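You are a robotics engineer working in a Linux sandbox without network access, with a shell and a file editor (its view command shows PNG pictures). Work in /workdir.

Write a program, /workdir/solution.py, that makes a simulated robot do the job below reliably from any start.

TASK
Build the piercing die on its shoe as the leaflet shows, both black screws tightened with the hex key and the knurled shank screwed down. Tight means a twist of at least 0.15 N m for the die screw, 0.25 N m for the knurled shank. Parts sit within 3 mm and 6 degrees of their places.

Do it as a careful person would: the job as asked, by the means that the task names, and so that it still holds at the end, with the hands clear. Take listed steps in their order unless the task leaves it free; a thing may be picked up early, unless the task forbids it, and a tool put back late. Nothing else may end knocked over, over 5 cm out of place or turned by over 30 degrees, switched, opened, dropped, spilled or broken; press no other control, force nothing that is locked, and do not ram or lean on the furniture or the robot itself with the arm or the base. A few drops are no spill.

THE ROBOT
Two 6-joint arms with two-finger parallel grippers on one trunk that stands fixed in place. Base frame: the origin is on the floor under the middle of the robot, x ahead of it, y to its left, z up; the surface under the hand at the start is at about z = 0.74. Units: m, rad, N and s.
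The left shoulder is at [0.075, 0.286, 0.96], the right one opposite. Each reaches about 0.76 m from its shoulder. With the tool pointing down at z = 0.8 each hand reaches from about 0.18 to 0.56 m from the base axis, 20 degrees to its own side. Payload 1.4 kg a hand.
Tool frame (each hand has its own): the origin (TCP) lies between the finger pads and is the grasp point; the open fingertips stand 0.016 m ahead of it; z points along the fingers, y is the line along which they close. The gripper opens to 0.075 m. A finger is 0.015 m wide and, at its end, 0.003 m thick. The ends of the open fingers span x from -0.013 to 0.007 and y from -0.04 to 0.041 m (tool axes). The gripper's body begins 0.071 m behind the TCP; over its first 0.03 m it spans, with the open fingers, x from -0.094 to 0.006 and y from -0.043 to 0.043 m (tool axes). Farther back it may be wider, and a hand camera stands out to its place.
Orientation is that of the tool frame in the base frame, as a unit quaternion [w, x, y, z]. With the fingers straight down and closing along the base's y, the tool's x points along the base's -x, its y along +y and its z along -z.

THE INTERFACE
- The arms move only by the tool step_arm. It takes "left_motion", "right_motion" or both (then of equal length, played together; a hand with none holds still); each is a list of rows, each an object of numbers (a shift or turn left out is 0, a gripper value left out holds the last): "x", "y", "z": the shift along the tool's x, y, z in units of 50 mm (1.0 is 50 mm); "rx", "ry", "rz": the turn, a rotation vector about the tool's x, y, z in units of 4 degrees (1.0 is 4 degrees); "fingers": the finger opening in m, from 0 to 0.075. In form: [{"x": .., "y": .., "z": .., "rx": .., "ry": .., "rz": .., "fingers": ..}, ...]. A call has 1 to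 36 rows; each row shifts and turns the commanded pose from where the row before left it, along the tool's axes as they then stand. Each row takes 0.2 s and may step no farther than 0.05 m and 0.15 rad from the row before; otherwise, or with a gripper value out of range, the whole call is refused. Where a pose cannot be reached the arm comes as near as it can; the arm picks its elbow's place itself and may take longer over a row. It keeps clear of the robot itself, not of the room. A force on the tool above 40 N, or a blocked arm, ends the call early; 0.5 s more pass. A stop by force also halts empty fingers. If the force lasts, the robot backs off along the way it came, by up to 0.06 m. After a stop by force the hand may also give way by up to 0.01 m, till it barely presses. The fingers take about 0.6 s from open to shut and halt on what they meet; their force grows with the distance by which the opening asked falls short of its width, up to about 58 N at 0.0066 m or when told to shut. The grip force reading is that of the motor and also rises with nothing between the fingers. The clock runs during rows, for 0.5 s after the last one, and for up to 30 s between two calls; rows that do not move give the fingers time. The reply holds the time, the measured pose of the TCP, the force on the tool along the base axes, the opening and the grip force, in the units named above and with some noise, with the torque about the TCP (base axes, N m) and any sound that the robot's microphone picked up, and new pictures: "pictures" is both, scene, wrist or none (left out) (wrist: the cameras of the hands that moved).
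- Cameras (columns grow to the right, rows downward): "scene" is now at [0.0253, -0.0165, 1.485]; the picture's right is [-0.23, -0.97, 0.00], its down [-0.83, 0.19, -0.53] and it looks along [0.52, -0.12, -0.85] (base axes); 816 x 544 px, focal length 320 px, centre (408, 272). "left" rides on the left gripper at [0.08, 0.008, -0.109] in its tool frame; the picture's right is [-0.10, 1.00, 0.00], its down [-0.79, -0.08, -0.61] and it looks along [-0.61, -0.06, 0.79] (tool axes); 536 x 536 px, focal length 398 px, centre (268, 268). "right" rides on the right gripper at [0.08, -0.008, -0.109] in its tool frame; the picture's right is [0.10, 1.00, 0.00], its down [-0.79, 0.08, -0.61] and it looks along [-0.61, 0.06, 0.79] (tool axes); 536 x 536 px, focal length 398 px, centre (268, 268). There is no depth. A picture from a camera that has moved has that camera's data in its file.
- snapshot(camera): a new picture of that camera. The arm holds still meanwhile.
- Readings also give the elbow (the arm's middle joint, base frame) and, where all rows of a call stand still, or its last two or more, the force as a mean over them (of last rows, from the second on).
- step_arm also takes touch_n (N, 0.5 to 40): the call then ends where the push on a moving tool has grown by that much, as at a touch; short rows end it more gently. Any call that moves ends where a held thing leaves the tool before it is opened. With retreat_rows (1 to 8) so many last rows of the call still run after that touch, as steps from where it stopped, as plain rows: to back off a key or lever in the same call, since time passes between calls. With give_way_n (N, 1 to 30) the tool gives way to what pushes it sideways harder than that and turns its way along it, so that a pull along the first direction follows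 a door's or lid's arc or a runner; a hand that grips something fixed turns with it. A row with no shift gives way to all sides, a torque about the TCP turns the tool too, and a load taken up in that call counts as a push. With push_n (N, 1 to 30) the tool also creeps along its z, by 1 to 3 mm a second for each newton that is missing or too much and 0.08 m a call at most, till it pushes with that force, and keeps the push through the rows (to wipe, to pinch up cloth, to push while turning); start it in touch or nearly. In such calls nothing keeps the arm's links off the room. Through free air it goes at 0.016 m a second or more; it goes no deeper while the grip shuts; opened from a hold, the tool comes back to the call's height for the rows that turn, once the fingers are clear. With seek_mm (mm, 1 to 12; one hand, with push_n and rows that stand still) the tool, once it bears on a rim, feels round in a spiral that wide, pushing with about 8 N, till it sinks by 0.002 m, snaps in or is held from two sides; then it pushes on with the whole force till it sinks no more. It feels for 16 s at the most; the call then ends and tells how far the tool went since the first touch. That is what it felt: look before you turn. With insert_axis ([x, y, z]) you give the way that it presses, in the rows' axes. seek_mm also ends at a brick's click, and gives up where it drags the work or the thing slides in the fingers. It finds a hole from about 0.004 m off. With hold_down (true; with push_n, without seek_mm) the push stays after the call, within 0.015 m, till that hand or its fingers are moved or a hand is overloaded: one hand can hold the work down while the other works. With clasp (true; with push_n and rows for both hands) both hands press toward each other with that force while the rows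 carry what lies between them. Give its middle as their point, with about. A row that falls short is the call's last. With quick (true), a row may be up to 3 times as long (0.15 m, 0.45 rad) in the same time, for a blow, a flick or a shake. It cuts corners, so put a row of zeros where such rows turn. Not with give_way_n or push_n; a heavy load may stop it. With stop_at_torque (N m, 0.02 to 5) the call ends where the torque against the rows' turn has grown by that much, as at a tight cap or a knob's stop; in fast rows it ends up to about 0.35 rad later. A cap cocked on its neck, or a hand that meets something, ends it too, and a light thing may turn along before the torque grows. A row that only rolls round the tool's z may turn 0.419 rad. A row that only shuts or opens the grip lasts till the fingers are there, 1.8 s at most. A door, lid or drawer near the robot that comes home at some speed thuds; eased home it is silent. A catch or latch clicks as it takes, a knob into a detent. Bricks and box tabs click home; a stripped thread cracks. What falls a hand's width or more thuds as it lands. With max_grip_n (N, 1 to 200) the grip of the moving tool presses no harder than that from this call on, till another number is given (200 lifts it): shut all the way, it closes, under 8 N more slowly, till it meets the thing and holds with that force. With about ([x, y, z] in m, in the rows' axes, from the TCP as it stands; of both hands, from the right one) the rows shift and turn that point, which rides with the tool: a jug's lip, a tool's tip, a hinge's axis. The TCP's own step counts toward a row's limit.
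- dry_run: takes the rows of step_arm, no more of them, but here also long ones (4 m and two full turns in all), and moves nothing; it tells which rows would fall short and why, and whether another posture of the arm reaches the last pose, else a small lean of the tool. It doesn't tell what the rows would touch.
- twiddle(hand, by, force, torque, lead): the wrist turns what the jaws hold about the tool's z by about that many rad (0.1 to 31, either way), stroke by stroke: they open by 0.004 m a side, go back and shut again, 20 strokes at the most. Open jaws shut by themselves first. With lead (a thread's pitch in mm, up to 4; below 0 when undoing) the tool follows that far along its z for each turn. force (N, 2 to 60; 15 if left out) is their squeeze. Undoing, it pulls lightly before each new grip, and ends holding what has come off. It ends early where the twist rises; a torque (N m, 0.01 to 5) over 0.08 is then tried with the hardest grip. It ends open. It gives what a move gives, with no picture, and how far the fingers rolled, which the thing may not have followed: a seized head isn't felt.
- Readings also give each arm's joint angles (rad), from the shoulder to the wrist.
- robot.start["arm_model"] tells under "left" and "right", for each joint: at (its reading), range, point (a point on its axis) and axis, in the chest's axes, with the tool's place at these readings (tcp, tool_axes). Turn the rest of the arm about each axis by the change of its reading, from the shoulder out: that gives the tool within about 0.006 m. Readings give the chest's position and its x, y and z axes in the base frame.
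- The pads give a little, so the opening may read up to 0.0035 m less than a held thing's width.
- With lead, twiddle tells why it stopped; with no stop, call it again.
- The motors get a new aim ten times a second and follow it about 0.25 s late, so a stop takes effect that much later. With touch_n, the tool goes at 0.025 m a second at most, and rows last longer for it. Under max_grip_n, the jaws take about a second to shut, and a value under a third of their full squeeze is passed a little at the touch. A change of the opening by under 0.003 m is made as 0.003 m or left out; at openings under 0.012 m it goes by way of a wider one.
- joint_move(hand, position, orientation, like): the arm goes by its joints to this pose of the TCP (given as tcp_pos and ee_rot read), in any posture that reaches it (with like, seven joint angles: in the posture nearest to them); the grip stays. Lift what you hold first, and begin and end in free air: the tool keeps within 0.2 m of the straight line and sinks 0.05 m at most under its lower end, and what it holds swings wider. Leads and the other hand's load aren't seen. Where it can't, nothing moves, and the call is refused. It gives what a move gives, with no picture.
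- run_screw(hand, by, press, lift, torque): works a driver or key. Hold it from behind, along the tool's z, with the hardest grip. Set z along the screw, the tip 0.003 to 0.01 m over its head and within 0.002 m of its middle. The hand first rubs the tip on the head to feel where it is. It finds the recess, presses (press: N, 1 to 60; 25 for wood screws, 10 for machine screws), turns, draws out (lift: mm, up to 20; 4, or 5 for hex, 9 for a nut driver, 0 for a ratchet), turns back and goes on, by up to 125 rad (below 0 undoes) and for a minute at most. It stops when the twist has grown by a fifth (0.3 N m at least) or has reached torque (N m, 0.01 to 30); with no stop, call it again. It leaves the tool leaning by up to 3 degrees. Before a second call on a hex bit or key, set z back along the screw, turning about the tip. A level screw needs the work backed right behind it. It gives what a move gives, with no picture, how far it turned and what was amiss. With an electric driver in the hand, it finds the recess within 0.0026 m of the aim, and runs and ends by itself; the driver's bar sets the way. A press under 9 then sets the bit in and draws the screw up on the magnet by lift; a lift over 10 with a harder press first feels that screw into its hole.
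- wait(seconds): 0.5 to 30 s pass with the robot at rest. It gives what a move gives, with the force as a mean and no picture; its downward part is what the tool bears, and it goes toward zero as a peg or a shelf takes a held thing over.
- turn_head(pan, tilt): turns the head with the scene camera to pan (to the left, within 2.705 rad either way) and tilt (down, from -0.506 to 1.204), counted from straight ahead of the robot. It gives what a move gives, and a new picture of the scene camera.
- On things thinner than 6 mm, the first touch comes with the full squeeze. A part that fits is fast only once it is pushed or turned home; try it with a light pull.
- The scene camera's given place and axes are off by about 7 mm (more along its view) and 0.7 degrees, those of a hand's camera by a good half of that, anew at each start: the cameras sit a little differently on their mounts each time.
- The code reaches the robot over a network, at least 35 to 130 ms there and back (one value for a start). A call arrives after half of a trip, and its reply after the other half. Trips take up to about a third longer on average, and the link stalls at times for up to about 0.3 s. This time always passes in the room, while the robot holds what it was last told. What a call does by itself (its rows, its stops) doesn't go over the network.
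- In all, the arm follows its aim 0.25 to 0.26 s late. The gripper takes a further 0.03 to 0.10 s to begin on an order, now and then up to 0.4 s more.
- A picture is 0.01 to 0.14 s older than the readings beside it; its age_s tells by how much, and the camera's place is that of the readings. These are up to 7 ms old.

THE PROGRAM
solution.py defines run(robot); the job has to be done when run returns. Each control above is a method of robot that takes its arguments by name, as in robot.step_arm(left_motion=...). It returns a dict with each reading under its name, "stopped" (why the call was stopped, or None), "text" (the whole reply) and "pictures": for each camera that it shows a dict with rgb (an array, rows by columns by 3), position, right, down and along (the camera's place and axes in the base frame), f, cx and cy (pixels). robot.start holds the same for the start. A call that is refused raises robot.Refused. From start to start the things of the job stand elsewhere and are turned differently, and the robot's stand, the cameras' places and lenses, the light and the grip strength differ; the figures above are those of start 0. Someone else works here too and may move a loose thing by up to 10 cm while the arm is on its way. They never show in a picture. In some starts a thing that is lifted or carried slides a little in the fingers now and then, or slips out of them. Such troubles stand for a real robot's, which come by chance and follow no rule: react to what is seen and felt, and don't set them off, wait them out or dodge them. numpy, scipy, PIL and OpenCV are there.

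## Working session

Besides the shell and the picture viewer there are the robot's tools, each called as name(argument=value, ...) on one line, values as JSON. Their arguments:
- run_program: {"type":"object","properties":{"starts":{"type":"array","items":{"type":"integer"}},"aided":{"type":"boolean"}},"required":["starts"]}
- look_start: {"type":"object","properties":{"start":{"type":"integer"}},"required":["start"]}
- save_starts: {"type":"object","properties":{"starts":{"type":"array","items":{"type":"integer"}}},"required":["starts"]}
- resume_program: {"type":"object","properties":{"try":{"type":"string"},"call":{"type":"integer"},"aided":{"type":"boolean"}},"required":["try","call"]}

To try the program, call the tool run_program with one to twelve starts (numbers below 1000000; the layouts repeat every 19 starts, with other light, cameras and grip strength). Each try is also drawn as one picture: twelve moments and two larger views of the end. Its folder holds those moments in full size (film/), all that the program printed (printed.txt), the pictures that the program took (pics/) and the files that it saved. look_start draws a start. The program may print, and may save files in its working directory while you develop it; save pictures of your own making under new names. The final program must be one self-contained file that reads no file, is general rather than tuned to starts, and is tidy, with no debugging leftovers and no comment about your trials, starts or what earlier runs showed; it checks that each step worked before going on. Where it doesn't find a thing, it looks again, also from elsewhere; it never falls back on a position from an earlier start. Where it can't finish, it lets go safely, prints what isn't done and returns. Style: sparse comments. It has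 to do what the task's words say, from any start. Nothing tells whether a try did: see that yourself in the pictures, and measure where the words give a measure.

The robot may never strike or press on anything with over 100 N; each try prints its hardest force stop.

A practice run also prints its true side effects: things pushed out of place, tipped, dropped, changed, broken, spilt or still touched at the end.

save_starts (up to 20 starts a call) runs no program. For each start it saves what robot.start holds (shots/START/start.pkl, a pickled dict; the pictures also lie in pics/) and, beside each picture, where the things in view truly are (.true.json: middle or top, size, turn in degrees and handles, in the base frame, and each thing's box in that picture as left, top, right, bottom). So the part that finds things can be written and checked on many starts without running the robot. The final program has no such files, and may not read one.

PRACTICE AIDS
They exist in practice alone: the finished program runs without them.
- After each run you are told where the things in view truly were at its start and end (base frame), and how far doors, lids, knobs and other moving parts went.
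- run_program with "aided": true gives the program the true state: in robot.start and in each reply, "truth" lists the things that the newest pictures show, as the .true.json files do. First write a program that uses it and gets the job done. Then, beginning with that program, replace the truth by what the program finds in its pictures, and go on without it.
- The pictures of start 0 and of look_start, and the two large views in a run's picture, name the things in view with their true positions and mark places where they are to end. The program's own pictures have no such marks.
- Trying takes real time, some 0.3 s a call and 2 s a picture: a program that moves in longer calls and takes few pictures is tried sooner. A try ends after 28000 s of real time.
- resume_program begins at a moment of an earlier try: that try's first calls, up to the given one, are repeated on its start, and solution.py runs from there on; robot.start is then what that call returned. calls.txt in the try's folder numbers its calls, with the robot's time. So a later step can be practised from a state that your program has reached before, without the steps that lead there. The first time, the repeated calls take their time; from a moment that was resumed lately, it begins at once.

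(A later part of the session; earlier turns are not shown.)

```bash
cd /workdir && cat src/m0_geom.py src/m1_arm.py src/m2_view.py
```

```text
"""Builds the piercing die on its shoe.

Lengths are in mm. The world frame is the base frame with z = 0 on the bench top.
"""
from functools import cache
from itertools import product

import cv2
import numpy as np
from scipy.optimize import least_squares
from scipy.spatial.transform import Rotation
import pickle, time, os  #dbg

cv2.setNumThreads(1)
rad = np.radians
norm = np.linalg.norm
BENCH = np.array([0, 0, 740.0])
UP = np.array([0, 0, 1.0])


class Trouble(Exception):
    """A step did not work out."""


class Lost(Trouble):
    """A thing is no longer where it was thought to be."""

    def __init__(self, thing, how):
        super().__init__(f'the {thing.kind} {how}')
        self.thing = thing


LOG = []  #dbg
def note(*a):  #dbg
    with open('notes.txt', 'a') as f:  #dbg
        print(*[np.round(x, 2) if isinstance(x, (float, np.ndarray, np.floating)) else x for x in a], file=f)  #dbg
np.set_printoptions(precision=2, suppress=True, linewidth=170)  #dbg


# ---------------------------------------------------------------- geometry

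def shift(x=0.0, y=0.0, z=0.0):
    return np.array([[1, 0, 0, x], [0, 1, 0, y], [0, 0, 1, z], [0, 0, 0, 1.0]])


def rot_x(a):
    c, s = np.cos(a), np.sin(a)
    return np.array([[1, 0, 0, 0], [0, c, -s, 0], [0, s, c, 0], [0, 0, 0, 1]])


def rot_y(a):
    c, s = np.cos(a), np.sin(a)
    return np.array([[c, 0, s, 0], [0, 1, 0, 0], [-s, 0, c, 0], [0, 0, 0, 1]])


def rot_z(a):
    c, s = np.cos(a), np.sin(a)
    return np.array([[c, -s, 0, 0], [s, c, 0, 0], [0, 0, 1, 0], [0, 0, 0, 1]])


def frame(R, p):
    T = np.eye(4)
    T[:3, :3], T[:3, 3] = R, p
    return T


def inverse(T):
    return frame(T[:3, :3].T, -T[:3, 3] @ T[:3, :3])


def apply(T, points):
    return np.asarray(points) @ T[:3, :3].T + T[:3, 3]


def twist(x):
    """Pose from a shift and a rotation vector."""
    return frame(cv2.Rodrigues(np.array(x[3:6], float))[0], x[:3])


def untwist(T):
    return np.r_[T[:3, 3], Rotation.from_matrix(T[:3, :3]).as_rotvec()]


def adjoint(T):
    A = np.zeros((6, 6))
    A[:3, :3] = A[3:, 3:] = T[:3, :3]
    A[:3, 3:] = np.cross(T[:3, 3], T[:3, :3], axisb=0, axisc=0)
    return A


def flat(x, y, yaw=0.0, z=0.0):
    return shift(x, y, z) @ rot_z(yaw)


def yaw_of(T):
    return np.arctan2(T[1, 0], T[0, 0])


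def wrap(a, period=2 * np.pi):
    return (a + period / 2) % period - period / 2


def unit(v):
    return v / np.maximum(norm(v, axis=-1, keepdims=True), 1e-9)


def blend(A, B, t):
    return A @ twist(untwist(inverse(A) @ B) * t)


DOWN = np.diag([-1.0, 1, -1, 1])


def pointing(heading, tilt):
    """Tool turned down, its fingers leaning by tilt toward heading, the camera on the other side."""
    return rot_z(heading) @ rot_y(-tilt) @ DOWN


# ---------------------------------------------------------------- arms

WRIST = np.array([44, 0, 166.3])
UPPER, FORE, CRANK = 264.0, np.hypot(245, 60), np.arctan2(245, 60)
JOINT_AXES = (2, 1, 1, 1, 0, 2)
LINK_MASS = np.array([0, 1.0, 0.8, 0.4, 0, 0.9])
# Slices of a finger along the tool's z: (z, lowest x, thickness). Its straight edge is at x = 7.
FINGER = np.array([(16, -3, 3), (0, -19, 6.5), (-20, -38, 14), (-35, -56, 24), (-45, -76, 33), (-60, -94, 36)])
# An arm's errors: joint zeros, sag of joints 2 to 5, backlash of joint 1, shoulder pose, camera pose.
ZERO, SAG, LASH, MOUNT, CAMERA = slice(0, 6), slice(6, 10), 10, slice(11, 17), slice(17, 23)
ERROR_MEAN = np.r_[np.zeros(6), rad([0.05, 0.22, 0.4, 1.5]), rad(0.06), 0, 0, 2, 0, rad(-0.55), np.zeros(7)]
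ERROR_SPREAD = np.r_[rad([1.8] * 6), rad([0.1, 0.15, 0.4, 0.8]), rad(0.03),
                     5, 5, 5, rad([0.4, 0.4, 0.01]), 5, 5, 5, rad([0.6] * 3)]


class Arm:
    """Kinematics of one arm, with a model of how its true pose differs from its readings."""

    def __init__(self, name, start):
        self.name = name
        self.side = 1 if name == 'left' else -1
        self.base = np.array([60, 300.0 * self.side, 220])
        swing = sorted((2.583 * self.side, -3.019 * self.side))
        self.low = np.array([swing[0], -1.536, 0.45, -1.536, -1.536, -2.059])
        self.high = np.array([swing[1], 2.059, 2.95, 1.536, 1.536, 2.059])
        self.error = ERROR_MEAN.copy()
        self.slack = 0.0
        self.q = self.wood = None
        self.read(start)
        self.command = self.reading
        self.opening = self.width
        self.mount = inverse(self.reading) @ camera_frame(start['pictures'][name])

    def read(self, reply):
        w, x, y, z = reply[self.name + '_ee_rot']
        self.reading = frame(Rotation.from_quat([x, y, z, w]).as_matrix(),
                             1000 * np.array(reply[self.name + '_tcp_pos']) - BENCH)
        self.force = np.array(reply[self.name + '_contact_force'])
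        self.torque = np.array(reply[self.name + '_ft_torque'])
        self.width = 1000 * reply[self.name + '_gripper_width']
        q = self.solve(self.reading)
        if self.q is not None:
            self.slack = np.clip(self.slack - (q[0] - self.q[0]) / ERROR_MEAN[LASH], -1, 1)
        self.q = q

    def chain(self, q):
        """Frames of the six joints and of the tool."""
        frames = [shift(*self.base) @ rot_z(q[0])]
        for step in (shift(20) @ rot_y(q[1]), shift(z=UPPER) @ rot_y(q[2] - np.pi / 2),
                     shift(245, 0, 60) @ rot_y(q[3] - np.pi / 2), shift(z=-74) @ rot_x(q[4]),
                     rot_z(q[5]), DOWN @ shift(*WRIST)):
            frames.append(frames[-1] @ step)
        return np.array(frames)

    def solve(self, T):
        """Joint angles for one pose or many; the arm is stretched where they are too far."""
        x, y, z = np.moveaxis(T[..., :3, 3] - T[..., :3, :3] @ WRIST - self.base, -1, 0)
        swing = np.arctan2(y, x)
        R = np.moveaxis(T[..., :3, :3] * (-1, 1, -1), (-2, -1), (0, 1))
        out, across = np.cos(swing) * R[0] + np.sin(swing) * R[1], np.cos(swing) * R[1] - np.sin(swing) * R[0]
        pitch = np.arctan2(out[2], R[2, 2])
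        r, z = np.hypot(x, y) - 20 + 74 * np.sin(pitch), z + 74 * np.cos(pitch)
        bend = np.arccos(np.clip((r * r + z * z - UPPER ** 2 - FORE ** 2) / (2 * UPPER * FORE), -1, 1))
        shoulder = np.arctan2(r, z) - np.arctan2(FORE * np.sin(bend), UPPER + FORE * np.cos(bend))
        elbow = bend - CRANK + np.pi / 2
        return np.stack([swing, shoulder, elbow, pitch - shoulder - elbow + np.pi,
                         np.arcsin(np.clip(-across[2], -1, 1)), np.arctan2(across[0], across[1])], -1)

    def load(self, q):
        """Gravity's torque on each joint in N m."""
        F = self.chain(q)
        p = F[:, :3, 3]
        centres = np.array([p[0], (p[1] + p[2]) / 2, (p[2] + p[3]) / 2, p[4], p[4], p[5] - 46 * F[5, :3, 2]])
        mass = np.cumsum(LINK_MASS[::-1])[::-1]
        lever = np.cumsum((centres * LINK_MASS[:, None])[::-1], 0)[::-1] - mass[:, None] * p[:6]
        axes = F[range(6), :3, JOINT_AXES]
        return 0.0098 * (lever[:, 0] * axes[:, 1] - lever[:, 1] * axes[:, 0])

    def deflection(self, load, slack):
        d = self.error[ZERO].copy()
        d[1:5] += self.error[SAG] * load[1:5]
        d[0] += self.error[LASH] * slack
        return d

    def stand(self):
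        return shift(*self.base) @ twist(self.error[MOUNT]) @ shift(*-self.base)

    def true_chain(self, q, slack):
        return self.stand() @ self.chain(q + self.deflection(self.load(q), slack))

    @property
    def pose(self):
        return self.true_chain(self.q, self.slack)[6]

    @property
    def eye(self):
        """The camera's pose in the tool frame."""
        return self.mount @ twist(self.error[CAMERA])

    def joints_for(self, T):
        """The joint readings at which the tool is truly at T, or as near as they allow."""
        q = self.solve(inverse(self.stand()) @ T)
        return np.clip(q - self.deflection(self.load(q - self.deflection(self.load(q), 0)), 0), self.low, self.high)

    def nearest(self, T):
        return T if self.margin(T) >= 0 else self.true_chain(self.joints_for(T), 0)[6]

    def margin(self, T):
        """How far the joints stay from their limits at one pose or many, in rad."""
        q = self.solve(inverse(self.stand()) @ T) - self.error[ZERO]
        return np.minimum(q - self.low, self.high - q).min(-1)

    def camera_jacobian(self, q, slack):
        """The camera's pose, and its motion in its own frame for a change of each error."""
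        F = self.true_chain(q, slack)
        camera = F[6] @ self.eye
        back = inverse(camera)
        joints = np.array([adjoint(back @ F[i])[:, 3 + JOINT_AXES[i]] for i in range(6)]).T
        return camera, np.c_[joints, joints[:, 1:5] * self.load(q)[1:5], joints[:, 0] * slack,
                             adjoint(back @ shift(*self.base)), np.eye(6)]

    def around(self, swing, radius, z, tilt=0.0, roll=0.0):
        """Tool pose in cylinder coordinates about the shoulder; angles in degrees."""
        return (flat(*self.base[:2], rad(swing)) @ shift(radius, 0, z) @ rot_y(-rad(tilt))
                @ rot_z(rad(roll)) @ DOWN)

    def arc(self, A, B):
        """Poses from A to B that swing about the shoulder and turn each wrist joint evenly."""
        ends = []
        for T in (A, B):
            q = self.solve(T)
            local = apply(rot_z(-q[0]), T[:3, 3] - self.base)
            ends.append(np.r_[local, q[0], q[1] + q[2] + q[3] - np.pi, q[4], q[5]])
        change = ends[1] - ends[0]
        count = int(max(norm(change[:3]) + 500 * abs(change[3]), 300 * abs(change[3:]).sum()) / 25) + 1
        path = []
        for t in np.arange(1, count + 1) / count:
            x, y, z, swing, pitch, lean, roll = ends[0] + t * change
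            path.append(shift(*self.base) @ rot_z(swing) @ shift(x, y, z) @ rot_y(pitch) @ rot_x(lean)
                        @ rot_z(roll) @ DOWN)
        return path


# ---------------------------------------------------------------- pictures

def camera_frame(picture):
    u, _, v = np.linalg.svd(np.c_[picture['right'], picture['down'], picture['along']])
    return frame(u @ v, 1000 * np.array(picture['position']) - BENCH)


def sample(image, pixels):
    """Bilinear look-up at an array of (column, row)."""
    points = np.asarray(pixels, np.float32).reshape(-1, 2)
    count = len(points)
    grid = np.zeros((-(-count // 1024) * 1024 or 1024, 2), np.float32)
    grid[:count] = points
    values = cv2.remap(image, grid.reshape(-1, 1024, 2), None, cv2.INTER_LINEAR)
    return values.reshape(len(grid), *image.shape[2:])[:count].reshape(*np.shape(pixels)[:-1], *image.shape[2:])


class View:
    """A picture with its camera's pose; that of a hand camera follows the arm's calibration."""

    def __init__(self, picture, arm=None):
        self.rgb = np.ascontiguousarray(picture['rgb'])
        self.f = picture['f']
        self.centre = np.array([picture['cx'], picture['cy']]) - 0.5
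        self.arm = arm
        self.pose = camera_frame(picture)
        if arm:
            self.q, self.slack, self.width = arm.q, arm.slack, arm.width
        self.update()

    def update(self):
        self.free = np.zeros(self.rgb.shape[:2], np.uint8)
        self.free[2:-2, 2:-2] = 1
        if self.arm:
            self.tool = self.arm.true_chain(self.q, self.slack)[6]
            self.pose = self.tool @ self.arm.eye
            self.hide_fingers()

    def hide_fingers(self):
        for side in (-1, 1):
            slices = [[(x, side * (self.width / 2 + y), z) for x, y in ((7, 0), (7, thick), (low, 0))]
                      for z, low, thick in FINGER]
            for a, b in zip(slices, slices[1:]):
                self.hide(apply(self.tool, a + b), 4)
        self.hide(apply(self.tool, list(product((7,), (-150, 150), (-54, -105)))), 4)

    def hide(self, points, border=2):
        local = apply(inverse(self.pose), points)
        if (local[:, 2] > 5).all():
            hull = cv2.convexHull(np.round(self.pixels(local)).astype(np.int32))
            cv2.fillConvexPoly(self.free, hull, 0)
            cv2.polylines(self.free, [hull], True, 0, 2 * border)

    def pixels(self, local):
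        return local[..., :2] / np.maximum(local[..., 2:], 1) * self.f + self.centre

    def project(self, points):
        return self.pixels(apply(inverse(self.pose), points))

    def on_plane(self, pixels, z):
        rays = (np.asarray(pixels) - self.centre) / self.f @ self.pose[:3, :2].T + self.pose[:3, 2]
        return self.pose[:3, 3] + rays * (z - self.pose[2, 3]) / np.minimum(rays[..., 2:], -1e-3)

    def shows(self, pixels):
        return sample(self.free, pixels) > 0

    @property
    def image(self):
        return cv2.GaussianBlur(self.rgb.astype(np.float32), (0, 0), 0.7)
```

```bash
cd /workdir && cat src/m3_things.py src/m4_edges.py
```

```text
# ---------------------------------------------------------------- things

COLOURS = ['steel', 'black', 'brass', 'bronze', 'blue', 'grey', 'bright', 'hole', 'cream', 'red']


def ring(x, y, z, radius, count=24):
    """Points on a level circle and their tangents."""
    a = np.arange(count) * 2 * np.pi / count
    return np.c_[x + radius * np.cos(a), y + radius * np.sin(a), z + 0 * a], np.c_[-np.sin(a), np.cos(a), 0 * a]


def polygon(corners, step):
    """Points along a closed polygon and their tangents."""
    sides = np.roll(corners, -1, 0) - corners
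    ends = np.r_[0, np.cumsum(norm(sides, axis=1))]
    count = max(int(ends[-1] / step), 8)
    at = (np.arange(count) + 0.5) * ends[-1] / count
    i = np.searchsorted(ends, at) - 1
    tangents = unit(sides[i])
    return corners[i] + tangents * (at - ends[i])[:, None], tangents


class Solid:
    """An upright cylinder (one size) or slab with cut corners (two sizes), from z0 to z1."""

    def __init__(self, z0, z1, size, colour, corner=0.0, chamfer=0.6, at=np.eye(4)):
        self.round = np.isscalar(size)
        self.half = np.r_[np.ones(2) * size, z1 - z0] / 2
        self.pose = at @ shift(z=(z0 + z1) / 2)
        self.colour, self.corner, self.chamfer = colour, corner, chamfer
        h = self.half[2]
        self.vertices = np.vstack([self.section(z, inset) for z, inset in
                                   ((-h, chamfer), (chamfer - h, 0), (h - chamfer, 0), (h, chamfer))])

    def section(self, z, inset=0.0):
        a, b = self.half[:2] - inset
        if self.round:
            return apply(self.pose, ring(0, 0, z, a)[0])
        c = max(self.corner, 0.1)
        half = np.array([(a, b - c), (a - c, b), (c - a, b), (-a, b - c)])
        return apply(self.pose, np.c_[np.vstack([half, -half]), np.full(8, z)])

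    def surface(self, step):
        """Points on the solid, and their normals times the area that each stands for."""
        a, b, h = self.half
        levels = max(round(2 * h / step), 2)
        points, normals = [], []
        for z in ((np.arange(levels) + 0.5) / levels * 2 - 1) * h:
            around, tangents = polygon(self.section(z), step)
            points.append(around)
            normals.append(np.cross(tangents, self.pose[:3, 2]) * norm(np.diff(around, axis=0), axis=1).max() * 2 * h / levels)
        fine = min(step * 0.7, a / 2.6)
        x, y = np.meshgrid(*(np.arange(0.5 - round(w / fine), round(w / fine)) * w / round(w / fine) for w in (a, b)))
        inside = np.hypot(x, y) < a if self.round else abs(x) + abs(y) < a + b - self.corner
        for s in (-1, 1):
            points.append(apply(self.pose, np.c_[x[inside], y[inside], np.full(inside.sum(), s * h)]))
            normals.append(np.tile(s * self.pose[:3, 2] * 4 * a * b / x.size, (inside.sum(), 1)))
        return np.vstack(points), np.vstack(normals)


class Shape:
    """Solids, and the mouths (x, y, z, radius) of the holes in their top faces."""

    def __init__(self, solids, holes=()):
        self.solids, self.holes = solids, np.reshape(holes, (-1, 4))
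        self.vertices = np.vstack([s.vertices for s in solids])
        self.height = self.vertices[:, 2].max()
        self.radius = norm(self.vertices[:, :2], axis=1).max()
        self.round = all(s.round for s in solids)
        self.skin = np.vstack([polygon(s.section(z), 8 + self.radius / 10)[0] for s in solids
                               for z in np.linspace(-s.half[2], s.half[2], 2 + int(s.half[2] / 8))])
        faces = [s.surface(1.6 + (self.radius + self.height / 4) / 14) for s in solids]
        self.points, self.normals = (np.vstack(column) for column in zip(*faces))
        self.colours = np.repeat([COLOURS.index(s.colour) for s in solids], [len(f[0]) for f in faces])
        for x, y, z, radius in self.holes:
            mouth = (norm(self.points[:, :2] - (x, y), axis=1) < radius) & (self.normals[:, 2] != 0)
            self.colours[mouth] = COLOURS.index('hole')


def turned(*steps, bore=0):
    """A round part from its (length, diameter, colour) steps, foot first."""
    levels = np.cumsum([0] + [step[0] for step in steps])
    solids = [Solid(z0, z1, d, colour) for z0, z1, (_, d, colour) in zip(levels, levels[1:], steps)]
    return Shape(solids, [(0, 0, levels[-1], bore / 2)] if bore else ())


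def drilled(size, corner, height, colour, holes, extras=()):
    return Shape([Solid(0, height, size, colour, corner, 0.3), *extras], [(x, y, height, r) for x, y, r in holes])


def clamps(x, size, height, colour):
    return [solid for s in (-1, 1) for solid in (Solid(0, height, size, colour, at=shift(s * x)),
                                                 Solid(height, height + 7, 15, colour, at=shift(s * x)))]


PINS, SCREWS = ((-23, 18), (23, -18)), ((23, 18), (-23, -18))
PILLARS, PUNCHES = ((-58, 0), (58, 0)), ((-12.5, 0), (12.5, 0))
RACK_HOLES = ((-75, 55, 8.4), (-25, 55, 8.4), (25, 55, 5.4), (75, 55, 5.4), (-75, 0, 5.4), (-25, 0, 5.4),
              (25, 0, 4), (75, 0, 4), (-50, -55, 4.4), (0, -55, 8.4), (50, -55, 8.4))


def holes(places, radius):
    return [(x, y, radius) for x, y in places]


SHAPES = {
    'shoe': drilled((180, 100), 6, 25, 'grey', holes(PILLARS, 9) + holes(PINS, 5.9) + holes(SCREWS, 4.85),
                    clamps(104, (28, 40), 8, 'grey')),
    'rack': drilled((200, 165), 4, 25, 'cream', RACK_HOLES, clamps(111, (22, 22), 5, 'cream')),
    'block': drilled((68, 56), 3, 16, 'grey', holes(PINS, 6.1) + holes(SCREWS, 4.9) + holes(PUNCHES, 9.1)),
    'plate': drilled((160, 50), 5, 18, 'bright', holes(PILLARS, 13.1) + holes(PUNCHES, 6.1) + [(0, 0, 5.1)]),
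    'pin': turned((35, 10, 'steel')),
    'button': turned((16, 16, 'brass'), (9, 19, 'brass'), bore=10.5),
    'screw': turned((21, 8, 'black'), (8, 13, 'black')),
    'pillar': turned((110, 16, 'steel')),
    'spring': turned((50, 32, 'blue'), bore=18),
    'bush': turned((18, 24, 'bronze'), (9, 30, 'bronze'), bore=17),
    'punch': turned((40, 10, 'steel'), (7, 14, 'black')),
    'shank': turned((16, 7, 'black'), (10, 44, 'black'), (37, 20, 'steel')),
    'stand': drilled((50, 50), 3, 25, 'cream', [(0, 0, 4.4)], clamps(35, (20, 20), 4, 'cream')),
    'key': Shape([Solid(0, 100, 6.6, 'black'), Solid(100, 118, (80, 18), 'red', 2, 2)]),
    'leaflet': Shape([Solid(-4, 290, (14, 444), 'cream', at=shift(1) @ rot_y(0.36)),
                      Solid(0, 265, (110, 444), 'cream', at=shift(150)), Solid(0, 2, (200, 444), 'cream', at=shift(94))]),
    'hand': Shape([Solid(-20, 16, (45, 45), 'black', at=shift(-16)), Solid(-85, -20, (104, 96), 'black', at=shift(-44)),
                   Solid(-130, -98, (110, 50), 'black', at=shift(50)), Solid(-215, -85, 80, 'black', at=shift(-44))]),
    'forearm': Shape([Solid(0, 330, 100, 'grey', at=shift(z=55) @ rot_y(np.pi / 2))]),
    'trunk': Shape([Solid(125, 158, (240, 840), 'grey', at=shift(32)), Solid(150, 800, 110, 'grey'),
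                    *[Solid(150, 260, 120, 'grey', at=shift(60, y)) for y in (-300, 300)]]),
}


PARTS = {'pin': 2, 'block': 1, 'button': 2, 'screw': 2, 'pillar': 2, 'spring': 2, 'plate': 1, 'bush': 2, 'punch': 2,
         'shank': 1}
REVERSIBLE = ('pin', 'pillar', 'spring')
# How far from upright a part comes to rest on a flat top, in degrees.
RESTS = {'pin': (0, 90), 'block': (0,), 'button': (0, 85, 180), 'screw': (81, 180), 'pillar': (90,),
         'spring': (0, 90), 'plate': (0,), 'bush': (0, 81, 180), 'punch': (0, 87), 'shank': (108,)}


def resting(kind, tilt):
    """Pose of a part that rests at the origin."""
    T = rot_y(rad(tilt)) @ shift(z=-SHAPES[kind].height / 2)
    return shift(z=-apply(T, SHAPES[kind].vertices)[:, 2].min()) @ T


class Thing:
    def __init__(self, kind, pose):
        self.kind, self.shape, self.pose = kind, SHAPES[kind], pose
        self.firm = kind not in PARTS and kind != 'key'

    @property
    def middle(self):
        return apply(self.pose, UP * self.shape.height / 2)


class Obstacles:
    """Distances to the solids of some things."""

    def __init__(self, things):
        solids = [(t.pose @ s.pose, s) for t in things for s in t.shape.solids]
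        self.back = np.array([inverse(T)[:3] for T, _ in solids]).reshape(-1, 3, 4)
        self.half = np.array([s.half for _, s in solids]).reshape(-1, 3, 1)
        self.round = np.array([s.round for _, s in solids], bool)

    def each(self, points, chosen=slice(None)):
        back, half, is_round = self.back[chosen], self.half[chosen], self.round[chosen]
        local = abs(back[:, :, :3] @ points.T + back[:, :, 3:])
        local[is_round, 0] = np.hypot(local[is_round, 0], local[is_round, 1])
        local[is_round, 1] = 0
        local -= half
        return np.where(local.max(1) > 0, np.sqrt((np.maximum(local, 0) ** 2).sum(1)), local.max(1))

    def distance(self, points, horizon=30.0):
        """Distance of each point to the nearest solid, up to the horizon."""
        centre = points.mean(0)
        near = self.each(centre[None])[:, 0] < norm(points - centre, axis=1).max() + horizon
        return self.each(points, near).min(0, initial=horizon)

    def hidden(self, points, eye):
        """Which points lie behind a solid, seen from the eye."""
        start = self.back[:, :, :3] @ points.T + self.back[:, :, 3:]
        ray = self.back[:, :, :3] @ unit(eye - points).T
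        ray[abs(ray) < 1e-9] = 1e-9
        half = self.half - 0.9
        a, b = (-half - start) / ray, (half - start) / ray
        enter, leave = np.minimum(a, b), np.maximum(a, b)
        s, r = start[self.round, :2], ray[self.round, :2]
        square = (r * r).sum(1)
        nearest = -(s * r).sum(1) / square
        room = nearest ** 2 - ((s * s).sum(1) - half[self.round, 0] ** 2) / square
        chord = np.where(room > 0, np.sqrt(abs(room)), -1)
        enter[self.round, 0], leave[self.round, 0] = nearest - chord, nearest + chord
        return (np.maximum(enter.max(1), 0) < np.minimum(leave.min(1), norm(eye - points, axis=1))).any(0)


# ---------------------------------------------------------------- edge fitting

def edge_points(view, thing, pose, others):
    """Points and tangents, in the thing's frame, of the edges that the view should show."""
    to_camera = inverse(view.pose) @ pose
    eye = inverse(to_camera)[:3, 3]
    shape = thing.shape
    step = max(4 * norm(eye) / view.f, shape.radius / 22)
    lines = []
    if shape.round or thing.kind == 'key':
        for solid in shape.solids:
            hull = cv2.convexHull(view.pixels(apply(to_camera, solid.vertices)).astype(np.float32), returnPoints=False)
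            lines.append(polygon(solid.vertices[hull[:, 0]], step))
    if thing.kind != 'key':
        top = shape.solids[-1 if shape.round else 0]
        if eye[2] > shape.height + 0.2 * norm(eye):
            lines.append(polygon(top.section(top.half[2], top.chamfer), step))
            lines += [ring(*hole, 20) for hole in shape.holes]
    if not lines:
        return np.zeros((0, 3)), np.zeros((0, 3))
    points, tangents = (np.vstack(column) for column in zip(*lines))
    world = apply(pose, points)
    seen = view.shows(view.project(world))
    seen &= ~Obstacles([Thing(thing.kind, pose), *others]).hidden(world, view.pose[:3, 3])
    return points[seen], tangents[seen]


def find_edges(image, pixels, normals, reach):
    """Offset along each normal to the strongest edge nearby, and its strength."""
    s = np.arange(-reach - 1, reach + 1.01, 0.5)
    profile = sample(image, pixels[:, None] + s[:, None] * normals[:, None])
    slope, s = norm(profile[:, 2:] - profile[:, :-2], axis=2), s[1:-1]
    k = np.argmax((slope * np.exp(-0.5 * (s / reach) ** 2))[:, 1:-1], 1) + 1
    a, b, c = (slope[np.arange(len(k)), k + j] for j in (-1, 0, 1))
    return s[k] + 0.5 * np.clip(0.5 * (a - c) / np.minimum(a - 2 * b + c, -1e-6), -1, 1), b


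class Group:
    """Things that keep their places to each other, in the frame of a point near them."""

    def __init__(self, members, point):
        self.members, self.pose = members, shift(*point)

    def edges(self, view, pose, others):
        lines = []
        for thing in self.members:
            local = inverse(self.pose) @ thing.pose
            points, tangents = edge_points(view, thing, pose @ local, [t for t in others if t is not thing])
            lines.append((apply(local, points), tangents @ local[:3, :3].T))
        return (np.vstack(column) for column in zip(*lines))


class Fit:
    """A thing's pose fitted to edges in some views.

    The pose moves along the columns of freedom (twists in the thing's frame, each as long as its
    expected error). Gives the share of edge points that were matched, and the information gained.
    """

    def __init__(self, views, thing, pose, freedom, others=(), reaches=(6, 4, 2, 2)):
        moved = np.zeros(freedom.shape[1])
        self.pose, self.share, self.count, self.information = pose, 0.0, 0, np.zeros((6, 6))
        images = [view.image for view in views]
        for reach in reaches:
            terms = [self.match(view, image, thing, others, reach) for view, image in zip(views, images)]
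            J, offsets, strength = (np.concatenate(column) for column in zip(*terms))
            self.count = len(offsets)
            if self.count < 12:
                self.share = 0.0
                return
            A, step = J @ freedom, np.zeros_like(moved)
            for scale in (reach / 1.5, reach / 3, reach / 5, reach / 5):
                weights = np.clip(strength / 6 - 0.4, 0, 1) / (scale ** 2 + (offsets - A @ step) ** 2) / 4
                step = np.linalg.solve(A.T * weights @ A + np.eye(len(step)), A.T * weights @ offsets - moved)
            moved += step
            self.pose = self.pose @ twist(freedom @ step)
            self.share = np.mean((abs(offsets - A @ step) < 0.8) & (strength > 4))
            self.information = J.T * weights @ J
        self.moved = moved

    def match(self, view, image, thing, others, reach):
        if isinstance(thing, Group):
            points, tangents = thing.edges(view, self.pose, others)
        else:
            points, tangents = edge_points(view, thing, self.pose, others)
        T = inverse(view.pose) @ self.pose
        local = apply(T, points)
        pixels = view.pixels(local)
        along = unit(view.pixels(apply(T, points + 0.1 * tangents)) - pixels)
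        normals = np.c_[-along[:, 1], along[:, 0]]
        offsets, strength = find_edges(image, pixels, normals, reach)
        depth = np.maximum(local[:, 2:], 1)
        pull = np.c_[normals, -(normals * local[:, :2] / depth).sum(1)] * view.f / depth @ T[:3, :3]
        return np.c_[pull, np.cross(points, pull)], offsets, strength


def freedom(pose, *motions):
    """Twists in a thing's frame for motions in the world: (direction, size) or (axis, size, point)."""
    columns = [np.r_[np.multiply(m[0], m[1]), 0, 0, 0] if len(m) == 2
               else m[1] * np.r_[np.cross(m[2], m[0]), m[0]] for m in motions]
    return adjoint(inverse(pose)) @ np.array(columns).T


def sliding(thing, pose, mm, angle, lift=0.01):
    middle = apply(pose, UP * thing.shape.height / 2)
    return freedom(pose, ((1, 0, 0), mm), ((0, 1, 0), mm), (UP, lift), (UP, angle, middle))


def loose(mm, angle):
    return np.diag([mm] * 3 + [angle] * 3)


def register(view, thing, others, span):
    """Fits the pose of a big thing that may lie span pixels from where it is expected."""
    if span < 8:
        return Fit([view], thing, thing.pose, loose(3, 0.015), others, (span, 3, 2, 2))
    image = view.image
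    slope = np.sqrt((cv2.Sobel(image, -1, 1, 0) ** 2 + cv2.Sobel(image, -1, 0, 1) ** 2).sum(2))
    slope = cv2.GaussianBlur(np.minimum(slope, 100), (0, 0), 2) * view.free
    offsets = np.mgrid[-span:span + 1:2, -span:span + 1:2].reshape(2, -1).T
    fits = []
    for turn in (0, -0.05, 0.05) if span > 25 else (0,):
        pose = thing.pose @ rot_z(turn)
        points = edge_points(view, thing, pose, others)[0]
        if len(points):
            best = offsets[sample(slope, view.project(apply(pose, points)) + offsets[:, None]).mean(1).argmax()]
            pose = shift(*view.pose[:3, :2] @ best * apply(inverse(view.pose), pose[:3, 3])[2] / view.f) @ pose
        fits.append(Fit([view], thing, pose, loose(15, 0.05), others, (8, 6, 4, 3, 2, 2)))
    return max(fits, key=lambda fit: fit.share)
```

```bash
cd /workdir && cat src/m4b_calib.py src/m4c_scene.py src/m4d_parts.py
```

```text
# ---------------------------------------------------------------- calibration

FINGERTIPS = np.array([(6.0, -39.0, 16.0), (6.0, 39.0, 16.0)])


def find_fingertips(views):
    """Pixels of the open fingertips: the tops of the two shapes that are dark in every view."""
    arm = views[0].arm
    grey = np.percentile([cv2.cvtColor(view.rgb, cv2.COLOR_RGB2GRAY) for view in views], 80, axis=0)
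    tips = []
    for column, row in views[0].pixels(apply(inverse(arm.mount), FINGERTIPS)).astype(int):
        patch = cv2.resize(grey[row - 45:row + 60, column - 50:column + 50].astype(np.float32), None, fx=4, fy=4)
        dark = (patch < (np.percentile(patch, 3) + np.median(patch[:120])) / 2).astype(np.uint8)
        _, labels = cv2.connectedComponents(dark)
        if not labels[-1].any():
            return None
        rows, columns = np.nonzero(labels == np.bincount(labels[-1])[1:].argmax() + 1)
        top = rows.min()
        tips.append((column - 50.4 + columns[rows < top + 12].mean() / 4, row - 45.4 + top / 4))
    return np.array(tips)


class Calibration:
    """Fits the arms' errors and the places of the fixed things to all sightings of them."""

    def __init__(self, arms, fixtures):
        self.arms, self.fixtures = arms, fixtures
        self.sightings, self.tips = [], []
        self.spread = np.r_[ERROR_SPREAD, ERROR_SPREAD, [30, 30, 0.1] * len(fixtures)]
        self.covariance = np.diag(self.spread ** 2)

    def columns(self, arm):
        first = len(ERROR_MEAN) * self.arms.index(arm)
        return slice(first, first + len(ERROR_MEAN))

    def jacobian(self, arm, q, slack, thing, seen):
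        camera, by_error = arm.camera_jacobian(q, slack)
        J = np.zeros((6, len(self.spread)))
        J[:, self.columns(arm)] = adjoint(inverse(seen)) @ by_error
        first = 2 * len(ERROR_MEAN) + 3 * self.fixtures.index(thing)
        J[[0, 1, 5], range(first, first + 3)] = -1
        return untwist(inverse(thing.pose) @ camera @ seen), J

    def doubt(self, view, thing):
        """How many pixels the thing may lie from where it is expected."""
        seen = inverse(view.pose) @ thing.pose
        J = self.jacobian(view.arm, view.q, view.slack, thing, seen)[1][:3]
        return int(np.clip(3 * np.sqrt(np.trace(J @ self.covariance @ J.T)) * view.f / norm(seen[:3, 3]) + 4, 5, 60))

    def gain(self, arm, thing, q, seen, known):
        """What a sighting would teach. The first ones are to be plain and near."""
        distance = norm(seen[:3, 3])
        if known < 2:
            return -abs(distance - 300) - 200 * abs(q[4:]).sum() + 200 * abs(seen[2, 2])
        J = self.jacobian(arm, q, 0, thing, seen)[1] / np.diag(loose(1.0, 0.003))[:, None] * 250 / distance
        return np.linalg.slogdet(np.eye(6) + J @ self.covariance @ J.T)[1]

    def add(self, view, thing, others):
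        """Looks for a fixed thing in a view. Returns its pose as that view has it, or None."""
        fit = register(view, thing, others, self.doubt(view, thing))
        note('  sight', view.arm.name, thing.kind, self.doubt(view, thing), fit.count, fit.share, untwist(inverse(thing.pose) @ fit.pose) * [1, 1, 1, 57, 57, 57])  #dbg
        if fit.count < 70 or fit.share < 0.55:
            return None
        seen = inverse(view.pose) @ fit.pose
        unmodelled = adjoint(inverse(seen)) @ loose(0.35, rad(0.08))
        noise = np.linalg.inv(fit.information / 4 + np.diag([1e-3] * 3 + [10] * 3)) + unmodelled @ unmodelled.T
        self.sightings.append((view.arm, view.q, view.slack, thing, seen, np.linalg.inv(noise)))
        return fit.pose

    def solve(self, rounds=2):
        for _ in range(rounds):
            H = np.diag(self.spread ** -2.0)
            g = np.r_[np.concatenate([arm.error - ERROR_MEAN for arm in self.arms]),
                      np.zeros(3 * len(self.fixtures))] / self.spread ** 2
            self.residuals = []  #dbg
            for index, (*sighting, weight) in enumerate(self.sightings):
                r, J = self.jacobian(*sighting)
                self.residuals.append(np.r_[r * [1, 1, 1, 57, 57, 57], r @ weight @ r])  #dbg
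                weight = weight / (1 + r @ weight @ r / (25 if len(self.sightings) > 12 else 2500))
                H += J.T @ weight @ J
                g += J.T @ weight @ r
            for view, pixels in self.tips:
                def miss(change):
                    return (view.pixels(apply(inverse(view.arm.eye @ twist(change)), FINGERTIPS)) - pixels).ravel()
                r = miss(np.zeros(6))
                J = np.zeros((4, len(g)))
                J[:, self.columns(view.arm)][:, CAMERA] = np.array([miss(e * 1e-4) - r for e in np.eye(6)]).T * 1e4
                H += J.T @ J / 0.7 ** 2
                g += J.T @ r / 0.7 ** 2
            self.covariance = np.linalg.inv(H)
            step = -self.covariance @ g
            for arm in self.arms:
                arm.error += step[self.columns(arm)]
            for thing, change in zip(self.fixtures, step[2 * len(ERROR_MEAN):].reshape(-1, 3)):
                thing.pose = thing.pose @ flat(*change)


# ---------------------------------------------------------------- the bench as the head sees it

def log_tones(rgb):
    """Logarithms of brightness, of red over blue, and of green over the two."""
    r, g, b = np.moveaxis(np.log(np.asarray(rgb, np.float32) + 6), -1, 0)
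    return np.stack([(r + g + b) / 3, r - b, g - (r + b) / 2], -1)


def wood_tone(tones):
    """The commonest tone among those that could be wood."""
    tones = tones[(tones[:, 1] > 0.25) & (tones[:, 2] > -0.1) & (tones[:, 0] > 3.8)]
    if len(tones) < 30:
        return None
    tone = np.median(tones, 0)
    return np.median(tones[abs(tones[:, 1] - tone[1]) <= 0.15], 0)


class Overview:
    """Plan views of the bench, made from a picture of the scene camera."""
    STEP = 3.0

    def __init__(self, view):
        self.view = view
        view.hide(SHAPES['trunk'].solids[0].vertices)
        self.grid = np.moveaxis(np.mgrid[100:1100:self.STEP, -1100:1100:self.STEP], 0, -1)
        self.wood = wood_tone(self.tones(0, 0)[60:170, 200:530].reshape(-1, 3))

    def tones(self, z, wood):
        shown = self.view.rgb * self.view.free[..., None]
        return log_tones(sample(shown, self.view.project(np.insert(self.grid, 2, z, -1)))) - wood

    def classes(self, z):
        light, warm, green = np.moveaxis(self.tones(z, self.wood), -1, 0)
        plain = (warm < -0.25) & (warm > -1.1) & (abs(green) < 0.2)
        return {'wood': (abs(warm) < 0.22) & (abs(green) < 0.1) & (light > -0.8),
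                'grey': plain & (light < 0.35) & (light > -1.3), 'cream': plain & (light > 0.05),
                'red': (green < -0.35) & (warm > 0.4) & (light > -1.1)}

    def match(self, z, colour, inside, around, yaws):
        """Best pose and score of a rectangle (x0, x1, y0, y1) of a colour, with wood in a wider one."""
        classes = self.classes(z)
        size = int(np.hypot(np.abs(around[:2]).max(), np.abs(around[2:]).max()) / self.STEP) + 1
        offsets = np.moveaxis(np.mgrid[-size:size + 1, -size:size + 1], 0, -1) * self.STEP
        best = (None, -1.0)
        for yaw in yaws:
            x, y = np.moveaxis(offsets @ rot_z(yaw)[:2, :2], -1, 0)
            core, rim = ((x >= a) & (x <= b) & (y >= c) & (y <= d) for a, b, c, d in (inside, around))
            score = np.prod([cv2.filter2D(classes[name].astype(np.float32), -1, mask / mask.sum())
                             for name, mask in ((colour, core), ('wood', rim & ~core))], 0)
            peak = np.unravel_index(score.argmax(), score.shape)
            if score[peak] > best[1]:
                best = (flat(*self.grid[peak], yaw), score[peak])
        note('  overview', colour, best[0][:2, 3], yaw_of(best[0]) * 57.3, best[1])  #dbg
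        return best

    def find(self, kind):
        across = rad(np.arange(60, 121, 5))
        if kind == 'leaflet':
            pose, score = self.match(0, 'cream', (0, 12, -210, 210), (-18, 12, -228, 228), rad(np.arange(-24, 25, 2)))
        elif kind == 'key':
            pose, score = self.match(112, 'red', (-40, 40, -9, 9), (-50, 50, -22, 22), across)
        else:
            slab = SHAPES[kind].solids[0]
            a, b, h = slab.half
            pose, score = self.match(2 * h, slab.colour, (-a, a, -b, b), (-a - 25, a + 25, -b - 25, b + 25), across)
        return Thing(kind, pose) if score > 0.3 else None

    def bench(self):
        """Corners of the bench top."""
        wood = cv2.morphologyEx(self.classes(0)['wood'].astype(np.uint8), cv2.MORPH_OPEN, np.ones((5, 5)))
        _, labels, stats, _ = cv2.connectedComponentsWithStats(wood)
        points = self.grid[labels == stats[1:, cv2.CC_STAT_AREA].argmax() + 1]
        return cv2.boxPoints(cv2.minAreaRect(points.astype(np.float32)))


# ---------------------------------------------------------------- recognising parts

# Tones relative to the wood, as mixtures of (weight, mean, spread). Each colour has two looks: where it
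# mirrors the room and where it mirrors the bench.
BACKGROUND = [(0.8, (0, 0, 0), (0.08, 0.05, 0.025)), (0.2, (-0.2, 0, 0), (0.2, 0.08, 0.04))]
LOOKS = {
    'steel': ([(1, (0.1, -0.55, -0.05), (0.4, 0.25, 0.07))], [(1, (-0.2, 0.0, 0), (0.17, 0.1, 0.04))]),
    'black': ([(1, (-0.9, -0.6, -0.05), (0.45, 0.2, 0.08))], [(1, (-1.3, -0.3, 0), (0.4, 0.25, 0.08))]),
    'brass': ([(1, (-0.3, 0.7, 0.3), (0.45, 0.35, 0.14))], [(1, (-0.7, 1.1, 0.35), (0.3, 0.4, 0.15))]),
    'bronze': ([(1, (-0.3, 0.6, 0), (0.45, 0.35, 0.09))], [(1, (-0.8, 1.2, 0), (0.3, 0.4, 0.12))]),
    'blue': ([(1, (-0.4, -1.7, 0), (0.6, 0.4, 0.15))], [(1, (-0.9, -1.6, 0), (0.6, 0.4, 0.15))]),
    'grey': ([(1, (-0.1, -0.65, -0.03), (0.35, 0.13, 0.05))], [(1, (-0.7, -0.2, 0), (0.3, 0.2, 0.05))]),
    'bright': ([(1, (0.4, -0.6, -0.03), (0.3, 0.13, 0.05))], [(1, (-0.3, -0.1, 0), (0.25, 0.15, 0.05))]),
    'hole': ([(1, (-1, 0, 0), (0.7, 0.5, 0.15))],) * 2,
    'cream': ([(1, (0.4, -0.4, 0), (0.2, 0.1, 0.05))], [(1, (0, -0.3, 0), (0.25, 0.15, 0.05))]),
    'red': ([(1, (-0.5, 0.9, -0.7), (0.35, 0.4, 0.2))],) * 2,
}
TONE_LOW, TONE_STEP, TONE_BINS = np.array([-2.8, -3.0, -1.3]), np.array([0.08, 0.05, 0.03]), (52, 110, 75)


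def tone_index(tones):
    bins = np.clip((tones - TONE_LOW) / TONE_STEP + 0.5, 0, np.subtract(TONE_BINS, 1)).astype(np.int32)
    return (bins[..., 0] * TONE_BINS[1] + bins[..., 1]) * TONE_BINS[2] + bins[..., 2]


def likelihood_table(mixture, floor):
    table = np.full(TONE_BINS, floor)
    for weight, mean, spread in mixture:
        a, b, c = (np.exp(-0.5 * ((low + step * np.arange(n) - m) / s) ** 2) / s / 2.507
                   for low, step, n, m, s in zip(TONE_LOW, TONE_STEP, TONE_BINS, mean, spread))
        table += weight * a[:, None, None] * b[:, None] * c
    return np.log(table).ravel().astype(np.float32)


EMPTY = likelihood_table(BACKGROUND, 0.03)
TABLES = np.array([likelihood_table(look, 0.02) for colour in COLOURS for look in LOOKS[colour]])
USUAL = np.array([np.exp(t) @ np.clip(t - EMPTY, -4, 4) / np.exp(t).sum() for t in TABLES]).clip(0.1)


class Evidence:
    """For each pixel of a view: how much likelier it shows a part's colour than the bare top behind it."""

    def __init__(self, view, bench, things):
        self.view = view
        tones = log_tones(view.image)
        labels = np.zeros(view.free.shape, np.uint8)
        x, y = np.meshgrid(*(np.arange(n, dtype=np.float32) for n in labels.shape[::-1]))
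        ground = view.on_plane(np.dstack([x, y]), 0)[..., :2]
        reach = np.hypot(ground[..., 0] - 60, abs(ground[..., 1]) - 300)
        ground = (ground - bench[0]) @ np.linalg.inv(bench[[1, 3]] - bench[0])
        labels[((ground > 0.012) & (ground < 0.988)).all(-1) & (reach < 790)] = 1
        for number, thing in enumerate(sorted(things, key=lambda t: t.kind not in ('shoe', 'rack')), 2):
            for solid in thing.shape.solids:
                self.paint(labels, apply(thing.pose, solid.vertices), 0, 3)
            if thing.kind in ('shoe', 'rack'):
                slab = thing.shape.solids[0]
                self.paint(labels, apply(thing.pose, slab.section(slab.half[2], 4)), number, 0)
                for x, y, z, radius in thing.shape.holes:
                    self.paint(labels, apply(thing.pose, ring(x, y, z, radius + 1)[0]), 0, 2)
        labels *= view.free
        small, few = tones[2::4, 2::4], labels[2::4, 2::4]
        if (few == 1).sum() > 1500 or view.arm.wood is None:
            tone = wood_tone(small[few == 1])
            view.arm.wood = view.arm.wood if tone is None else tone
        wood = self.local_tone(small, few == 1, view.arm.wood if view.arm.wood is not None else (4.8, 0.6, 0.05))
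        behind = wood.copy()
        for number in np.unique(few[few > 1]):
            there = labels == number
            behind[there] = self.local_tone(small, few == number, np.median(small[few == number], 0))[there]
        self.index = tone_index(tones - wood)
        self.empty = EMPTY[tone_index(tones - behind)].astype(np.float16)
        self.valid = labels > 0

    def local_tone(self, small, chosen, usual):
        change = small - usual
        weight = (chosen & (abs(change) < (0.6, 0.25, 0.1)).all(-1)).astype(np.float32)
        mean = cv2.GaussianBlur(change * weight[..., None], (0, 0), 7) / (cv2.GaussianBlur(weight, (0, 0), 7)[..., None] + 0.02)
        return cv2.resize((mean + usual).astype(np.float32), self.view.free.shape[::-1])

    def paint(self, image, points, value, border):
        local = apply(inverse(self.view.pose), points)
        ahead, behind = local[local[:, 2] >= 20], local[local[:, 2] < 20]
        if len(ahead):
            cut = [a + (b - a) * (a[2] - 20) / (a[2] - b[2]) for a in ahead for b in behind]
            hull = cv2.convexHull(np.round(self.view.pixels(np.vstack([ahead, *cut]))).astype(np.int32))
            cv2.fillConvexPoly(image, hull, value)
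            if border:
                cv2.polylines(image, [hull], True, value, 2 * border)

    def odds(self, looks, rows, columns):
        return np.clip(TABLES[looks, self.index[rows, columns]] - self.empty[rows, columns], -4, 4) * self.valid[rows, columns]

    def at(self, points, looks):
        """Log odds at points of the world, and whether they tell anything."""
        columns, rows = np.moveaxis(np.clip(self.view.project(points) + 0.5, 0, len(self.valid) - 1).astype(int), -1, 0)
        return self.odds(looks, rows, columns), self.valid[rows, columns]


def visible_surface(eye, thing, obstacles):
    """Points of a thing that face the eye, with their projected areas and looks."""
    points = apply(thing.pose, thing.shape.points)
    normals, to_eye = thing.shape.normals @ thing.pose[:3, :3].T, unit(eye - points)
    area = (normals * to_eye).sum(1)
    mirrored = 2 * area * normals[:, 2] / (normals ** 2).sum(1) - to_eye[:, 2]
    seen = area > 0
    seen[seen] = ~obstacles.hidden(points[seen], eye)
    return points[seen], area[seen], 2 * thing.shape.colours[seen] + (mirrored[seen] < -0.1)


class Guess:
    """A thing at a pose, weighed against the evidence of some views."""

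    def __init__(self, kind, pose, evidence, others, most=5):
        self.thing, self.others = Thing(kind, pose), others
        middle = self.thing.middle
        probes = apply(pose, self.thing.shape.points[::9])
        ranked = [(e.at(probes, 0)[1].mean() ** 2 / norm(e.view.pose[:3, 3] - middle), e) for e in evidence]
        self.evidence = [e for worth, e in sorted(ranked, key=lambda r: -r[0])[:most] if worth > 0]
        self.weigh()

    def weigh(self, moves=np.eye(4)[None], most=400):
        """Makes the best of some moves in the world."""
        obstacles = Obstacles([self.thing, *self.others])
        total, usual, cover = np.zeros((3, len(moves)))
        for e in self.evidence:
            points, area, looks = visible_surface(e.view.pose[:3, 3], self.thing, obstacles)
            stride = len(points) // most + 1
            points, area, looks = points[::stride], area[::stride] * stride, looks[::stride]
            odds, valid = e.at(points @ moves[:, :3, :3].transpose(0, 2, 1) + moves[:, None, :3, 3], looks)
            total += odds @ area
            usual += valid @ (area * USUAL[looks])
            cover += valid @ (area * USUAL[looks]) / max(area @ USUAL[looks], 1)
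        best = total.argmax()
        self.thing.pose = moves[best] @ self.thing.pose
        self.cover = cover[best]
        self.score, self.quality = total[best] / (cover[best] + 0.3), total[best] / (usual[best] + 30)
        return self

    def search(self, span, turn):
        """Slides and turns it on its support, from coarse to fine."""
        shape = self.thing.shape
        upright = shape.round and abs(self.thing.pose[2, 2]) > 0.99
        step, swivel = max(span / 4, 0.5), min(turn / 2, rad(20 if shape.round else 12))
        while step > 0.4:
            offsets = np.arange(-span, span + 0.01, step)
            yaws = [0] if upright or not turn else np.arange(-turn, turn + 1e-6, swivel)
            middle = self.thing.middle
            turns = np.array([shift(*middle) @ rot_z(yaw) @ shift(*-middle) for yaw in yaws])
            moves = np.repeat(turns, len(offsets) ** 2, 0)
            moves[:, :2, 3] += np.tile(list(product(offsets, offsets)), (len(turns), 1))
            self.weigh(moves, max(40, 15000 // len(moves)))
            span, step, turn, swivel = step, step / 2, turn and swivel, swivel / 2
        return self.weigh()

    def or_reversed(self):
        """The better of this guess and, for a lying part, the one with the ends swapped."""
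        thing = self.thing
        if abs(thing.pose[2, 2]) > 0.9 or thing.kind in REVERSIBLE:
            return self
        pose = shift(*thing.middle) @ rot_z(np.pi) @ shift(*-thing.middle) @ thing.pose
        rival = Guess(thing.kind, pose, self.evidence, self.others, 8).search(thing.shape.height / 4, rad(20))
        return max(self, rival, key=lambda guess: guess.score)


def peaks(evidence, look, z, box, blur, count):
    """Places at height z inside a box (x0, y0, x1, y1) where the views agree on a look."""
    size = (int((box[2] - box[0]) / 2), int((box[3] - box[1]) / 2))
    total = np.zeros((*size[::-1], 2), np.float32)
    for e in evidence:
        T, view = inverse(e.view.pose) @ shift(box[0], box[1], z), e.view
        camera = np.array([[view.f, 0, view.centre[0]], [0, view.f, view.centre[1]], [0, 0, 1]])
        image = np.dstack([e.odds(look, slice(None), slice(None)), e.valid]).astype(np.float32)
        total += cv2.warpPerspective(image, camera @ T[:3, [0, 1, 3]] * (2, 2, 1), size,
                                     flags=cv2.INTER_LINEAR | cv2.WARP_INVERSE_MAP)
    mean = cv2.GaussianBlur(total[..., 0] / (total[..., 1] + 0.7), (0, 0), blur / 2)
    reach = int(blur) * 2 + 5
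    rows, columns = np.nonzero((mean == cv2.dilate(mean, np.ones((reach, reach)))) & (mean > 0.25))
    order = np.argsort(-mean[rows, columns])[:count]
    return np.c_[columns[order], rows[order]] * 2 + box[:2]


def guesses(kind, evidence, things, box):
    """Likely poses of a kind of part: on the bench, on a fixed top, or in a hole of the rack."""
    shape, found = SHAPES[kind], []
    obstacles = Obstacles(things)
    for tilt in RESTS[kind]:
        thing = Thing(kind, resting(kind, tilt))
        points, area, looks = visible_surface(1000 * UP, thing, Obstacles([thing]))
        look = np.bincount(looks, area * USUAL[looks]).argmax()
        anchor = np.average(points[looks == look], 0, area[looks == look])
        blur = np.sqrt(area[looks == look].sum()) / 3.5
        for x, y in peaks(evidence, look, anchor[2], box, blur, 6):
            span = 5 + blur / 2 + norm(anchor[:2])
            guess = Guess(kind, shift(x, y) @ thing.pose, evidence, things, 4)
            guess = guess.search(span, np.pi if shape.round else np.pi / 2).or_reversed()
            if obstacles.distance(apply(guess.thing.pose, shape.skin)).min() > -3:
                found.append(guess)
    for rack in (t for t in things if t.kind == 'rack' and shape.round):
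        foot = shape.solids[0]
        for x, y, z, radius in rack.shape.holes:
            pose = rack.pose @ shift(x, y, max(6, z - 2 * foot.half[2]))
            if foot.half[0] < radius and (pose[:2, 3] > box[:2]).all() and (pose[:2, 3] < box[2:]).all():
                guess = Guess(kind, pose, evidence, things, 4)
                if guess.quality > 0:
                    found.append(guess.search(max(radius - foot.half[0], 2), 0))
    return [g for g in found if g.quality > 0.15]


def recognise(wanted, evidence, things, box):
    """The best explanation of the evidence by the wanted numbers of parts. Uses the evidence up."""
    left, found = dict(wanted), []
    for group in (('plate', 'block', 'shank', 'spring', 'bush', 'button'), ('pillar', 'punch', 'screw', 'pin')):
        known = things + found
        candidates = [Guess(kind, g.thing.pose, evidence, known, 8) for kind in group if left.get(kind)
                      for g in guesses(kind, evidence, known, box)]
        while candidates := [g for g in candidates if left[g.thing.kind] and g.quality > 0.3 and g.cover > 0.6]:
            best = max(candidates, key=lambda g: g.score * g.quality)
            note('  part', best.thing.kind, best.thing.middle, round(np.degrees(np.arccos(best.thing.pose[2, 2]))), best.quality, round(best.score), best.cover)  #dbg
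            found.append(best.thing)
            left[best.thing.kind] -= 1
            for e, solid in product(evidence, best.thing.shape.solids):
                e.paint(e.valid.view(np.uint8), apply(best.thing.pose, solid.vertices), 0, 2)
            taken = Obstacles([best.thing])
            candidates = [g.weigh() if norm(g.thing.middle - best.thing.middle) < 150 else g for g in candidates
                          if taken.distance(apply(g.thing.pose, g.thing.shape.skin)).min() > -1.5 and g is not best]
    return found
```

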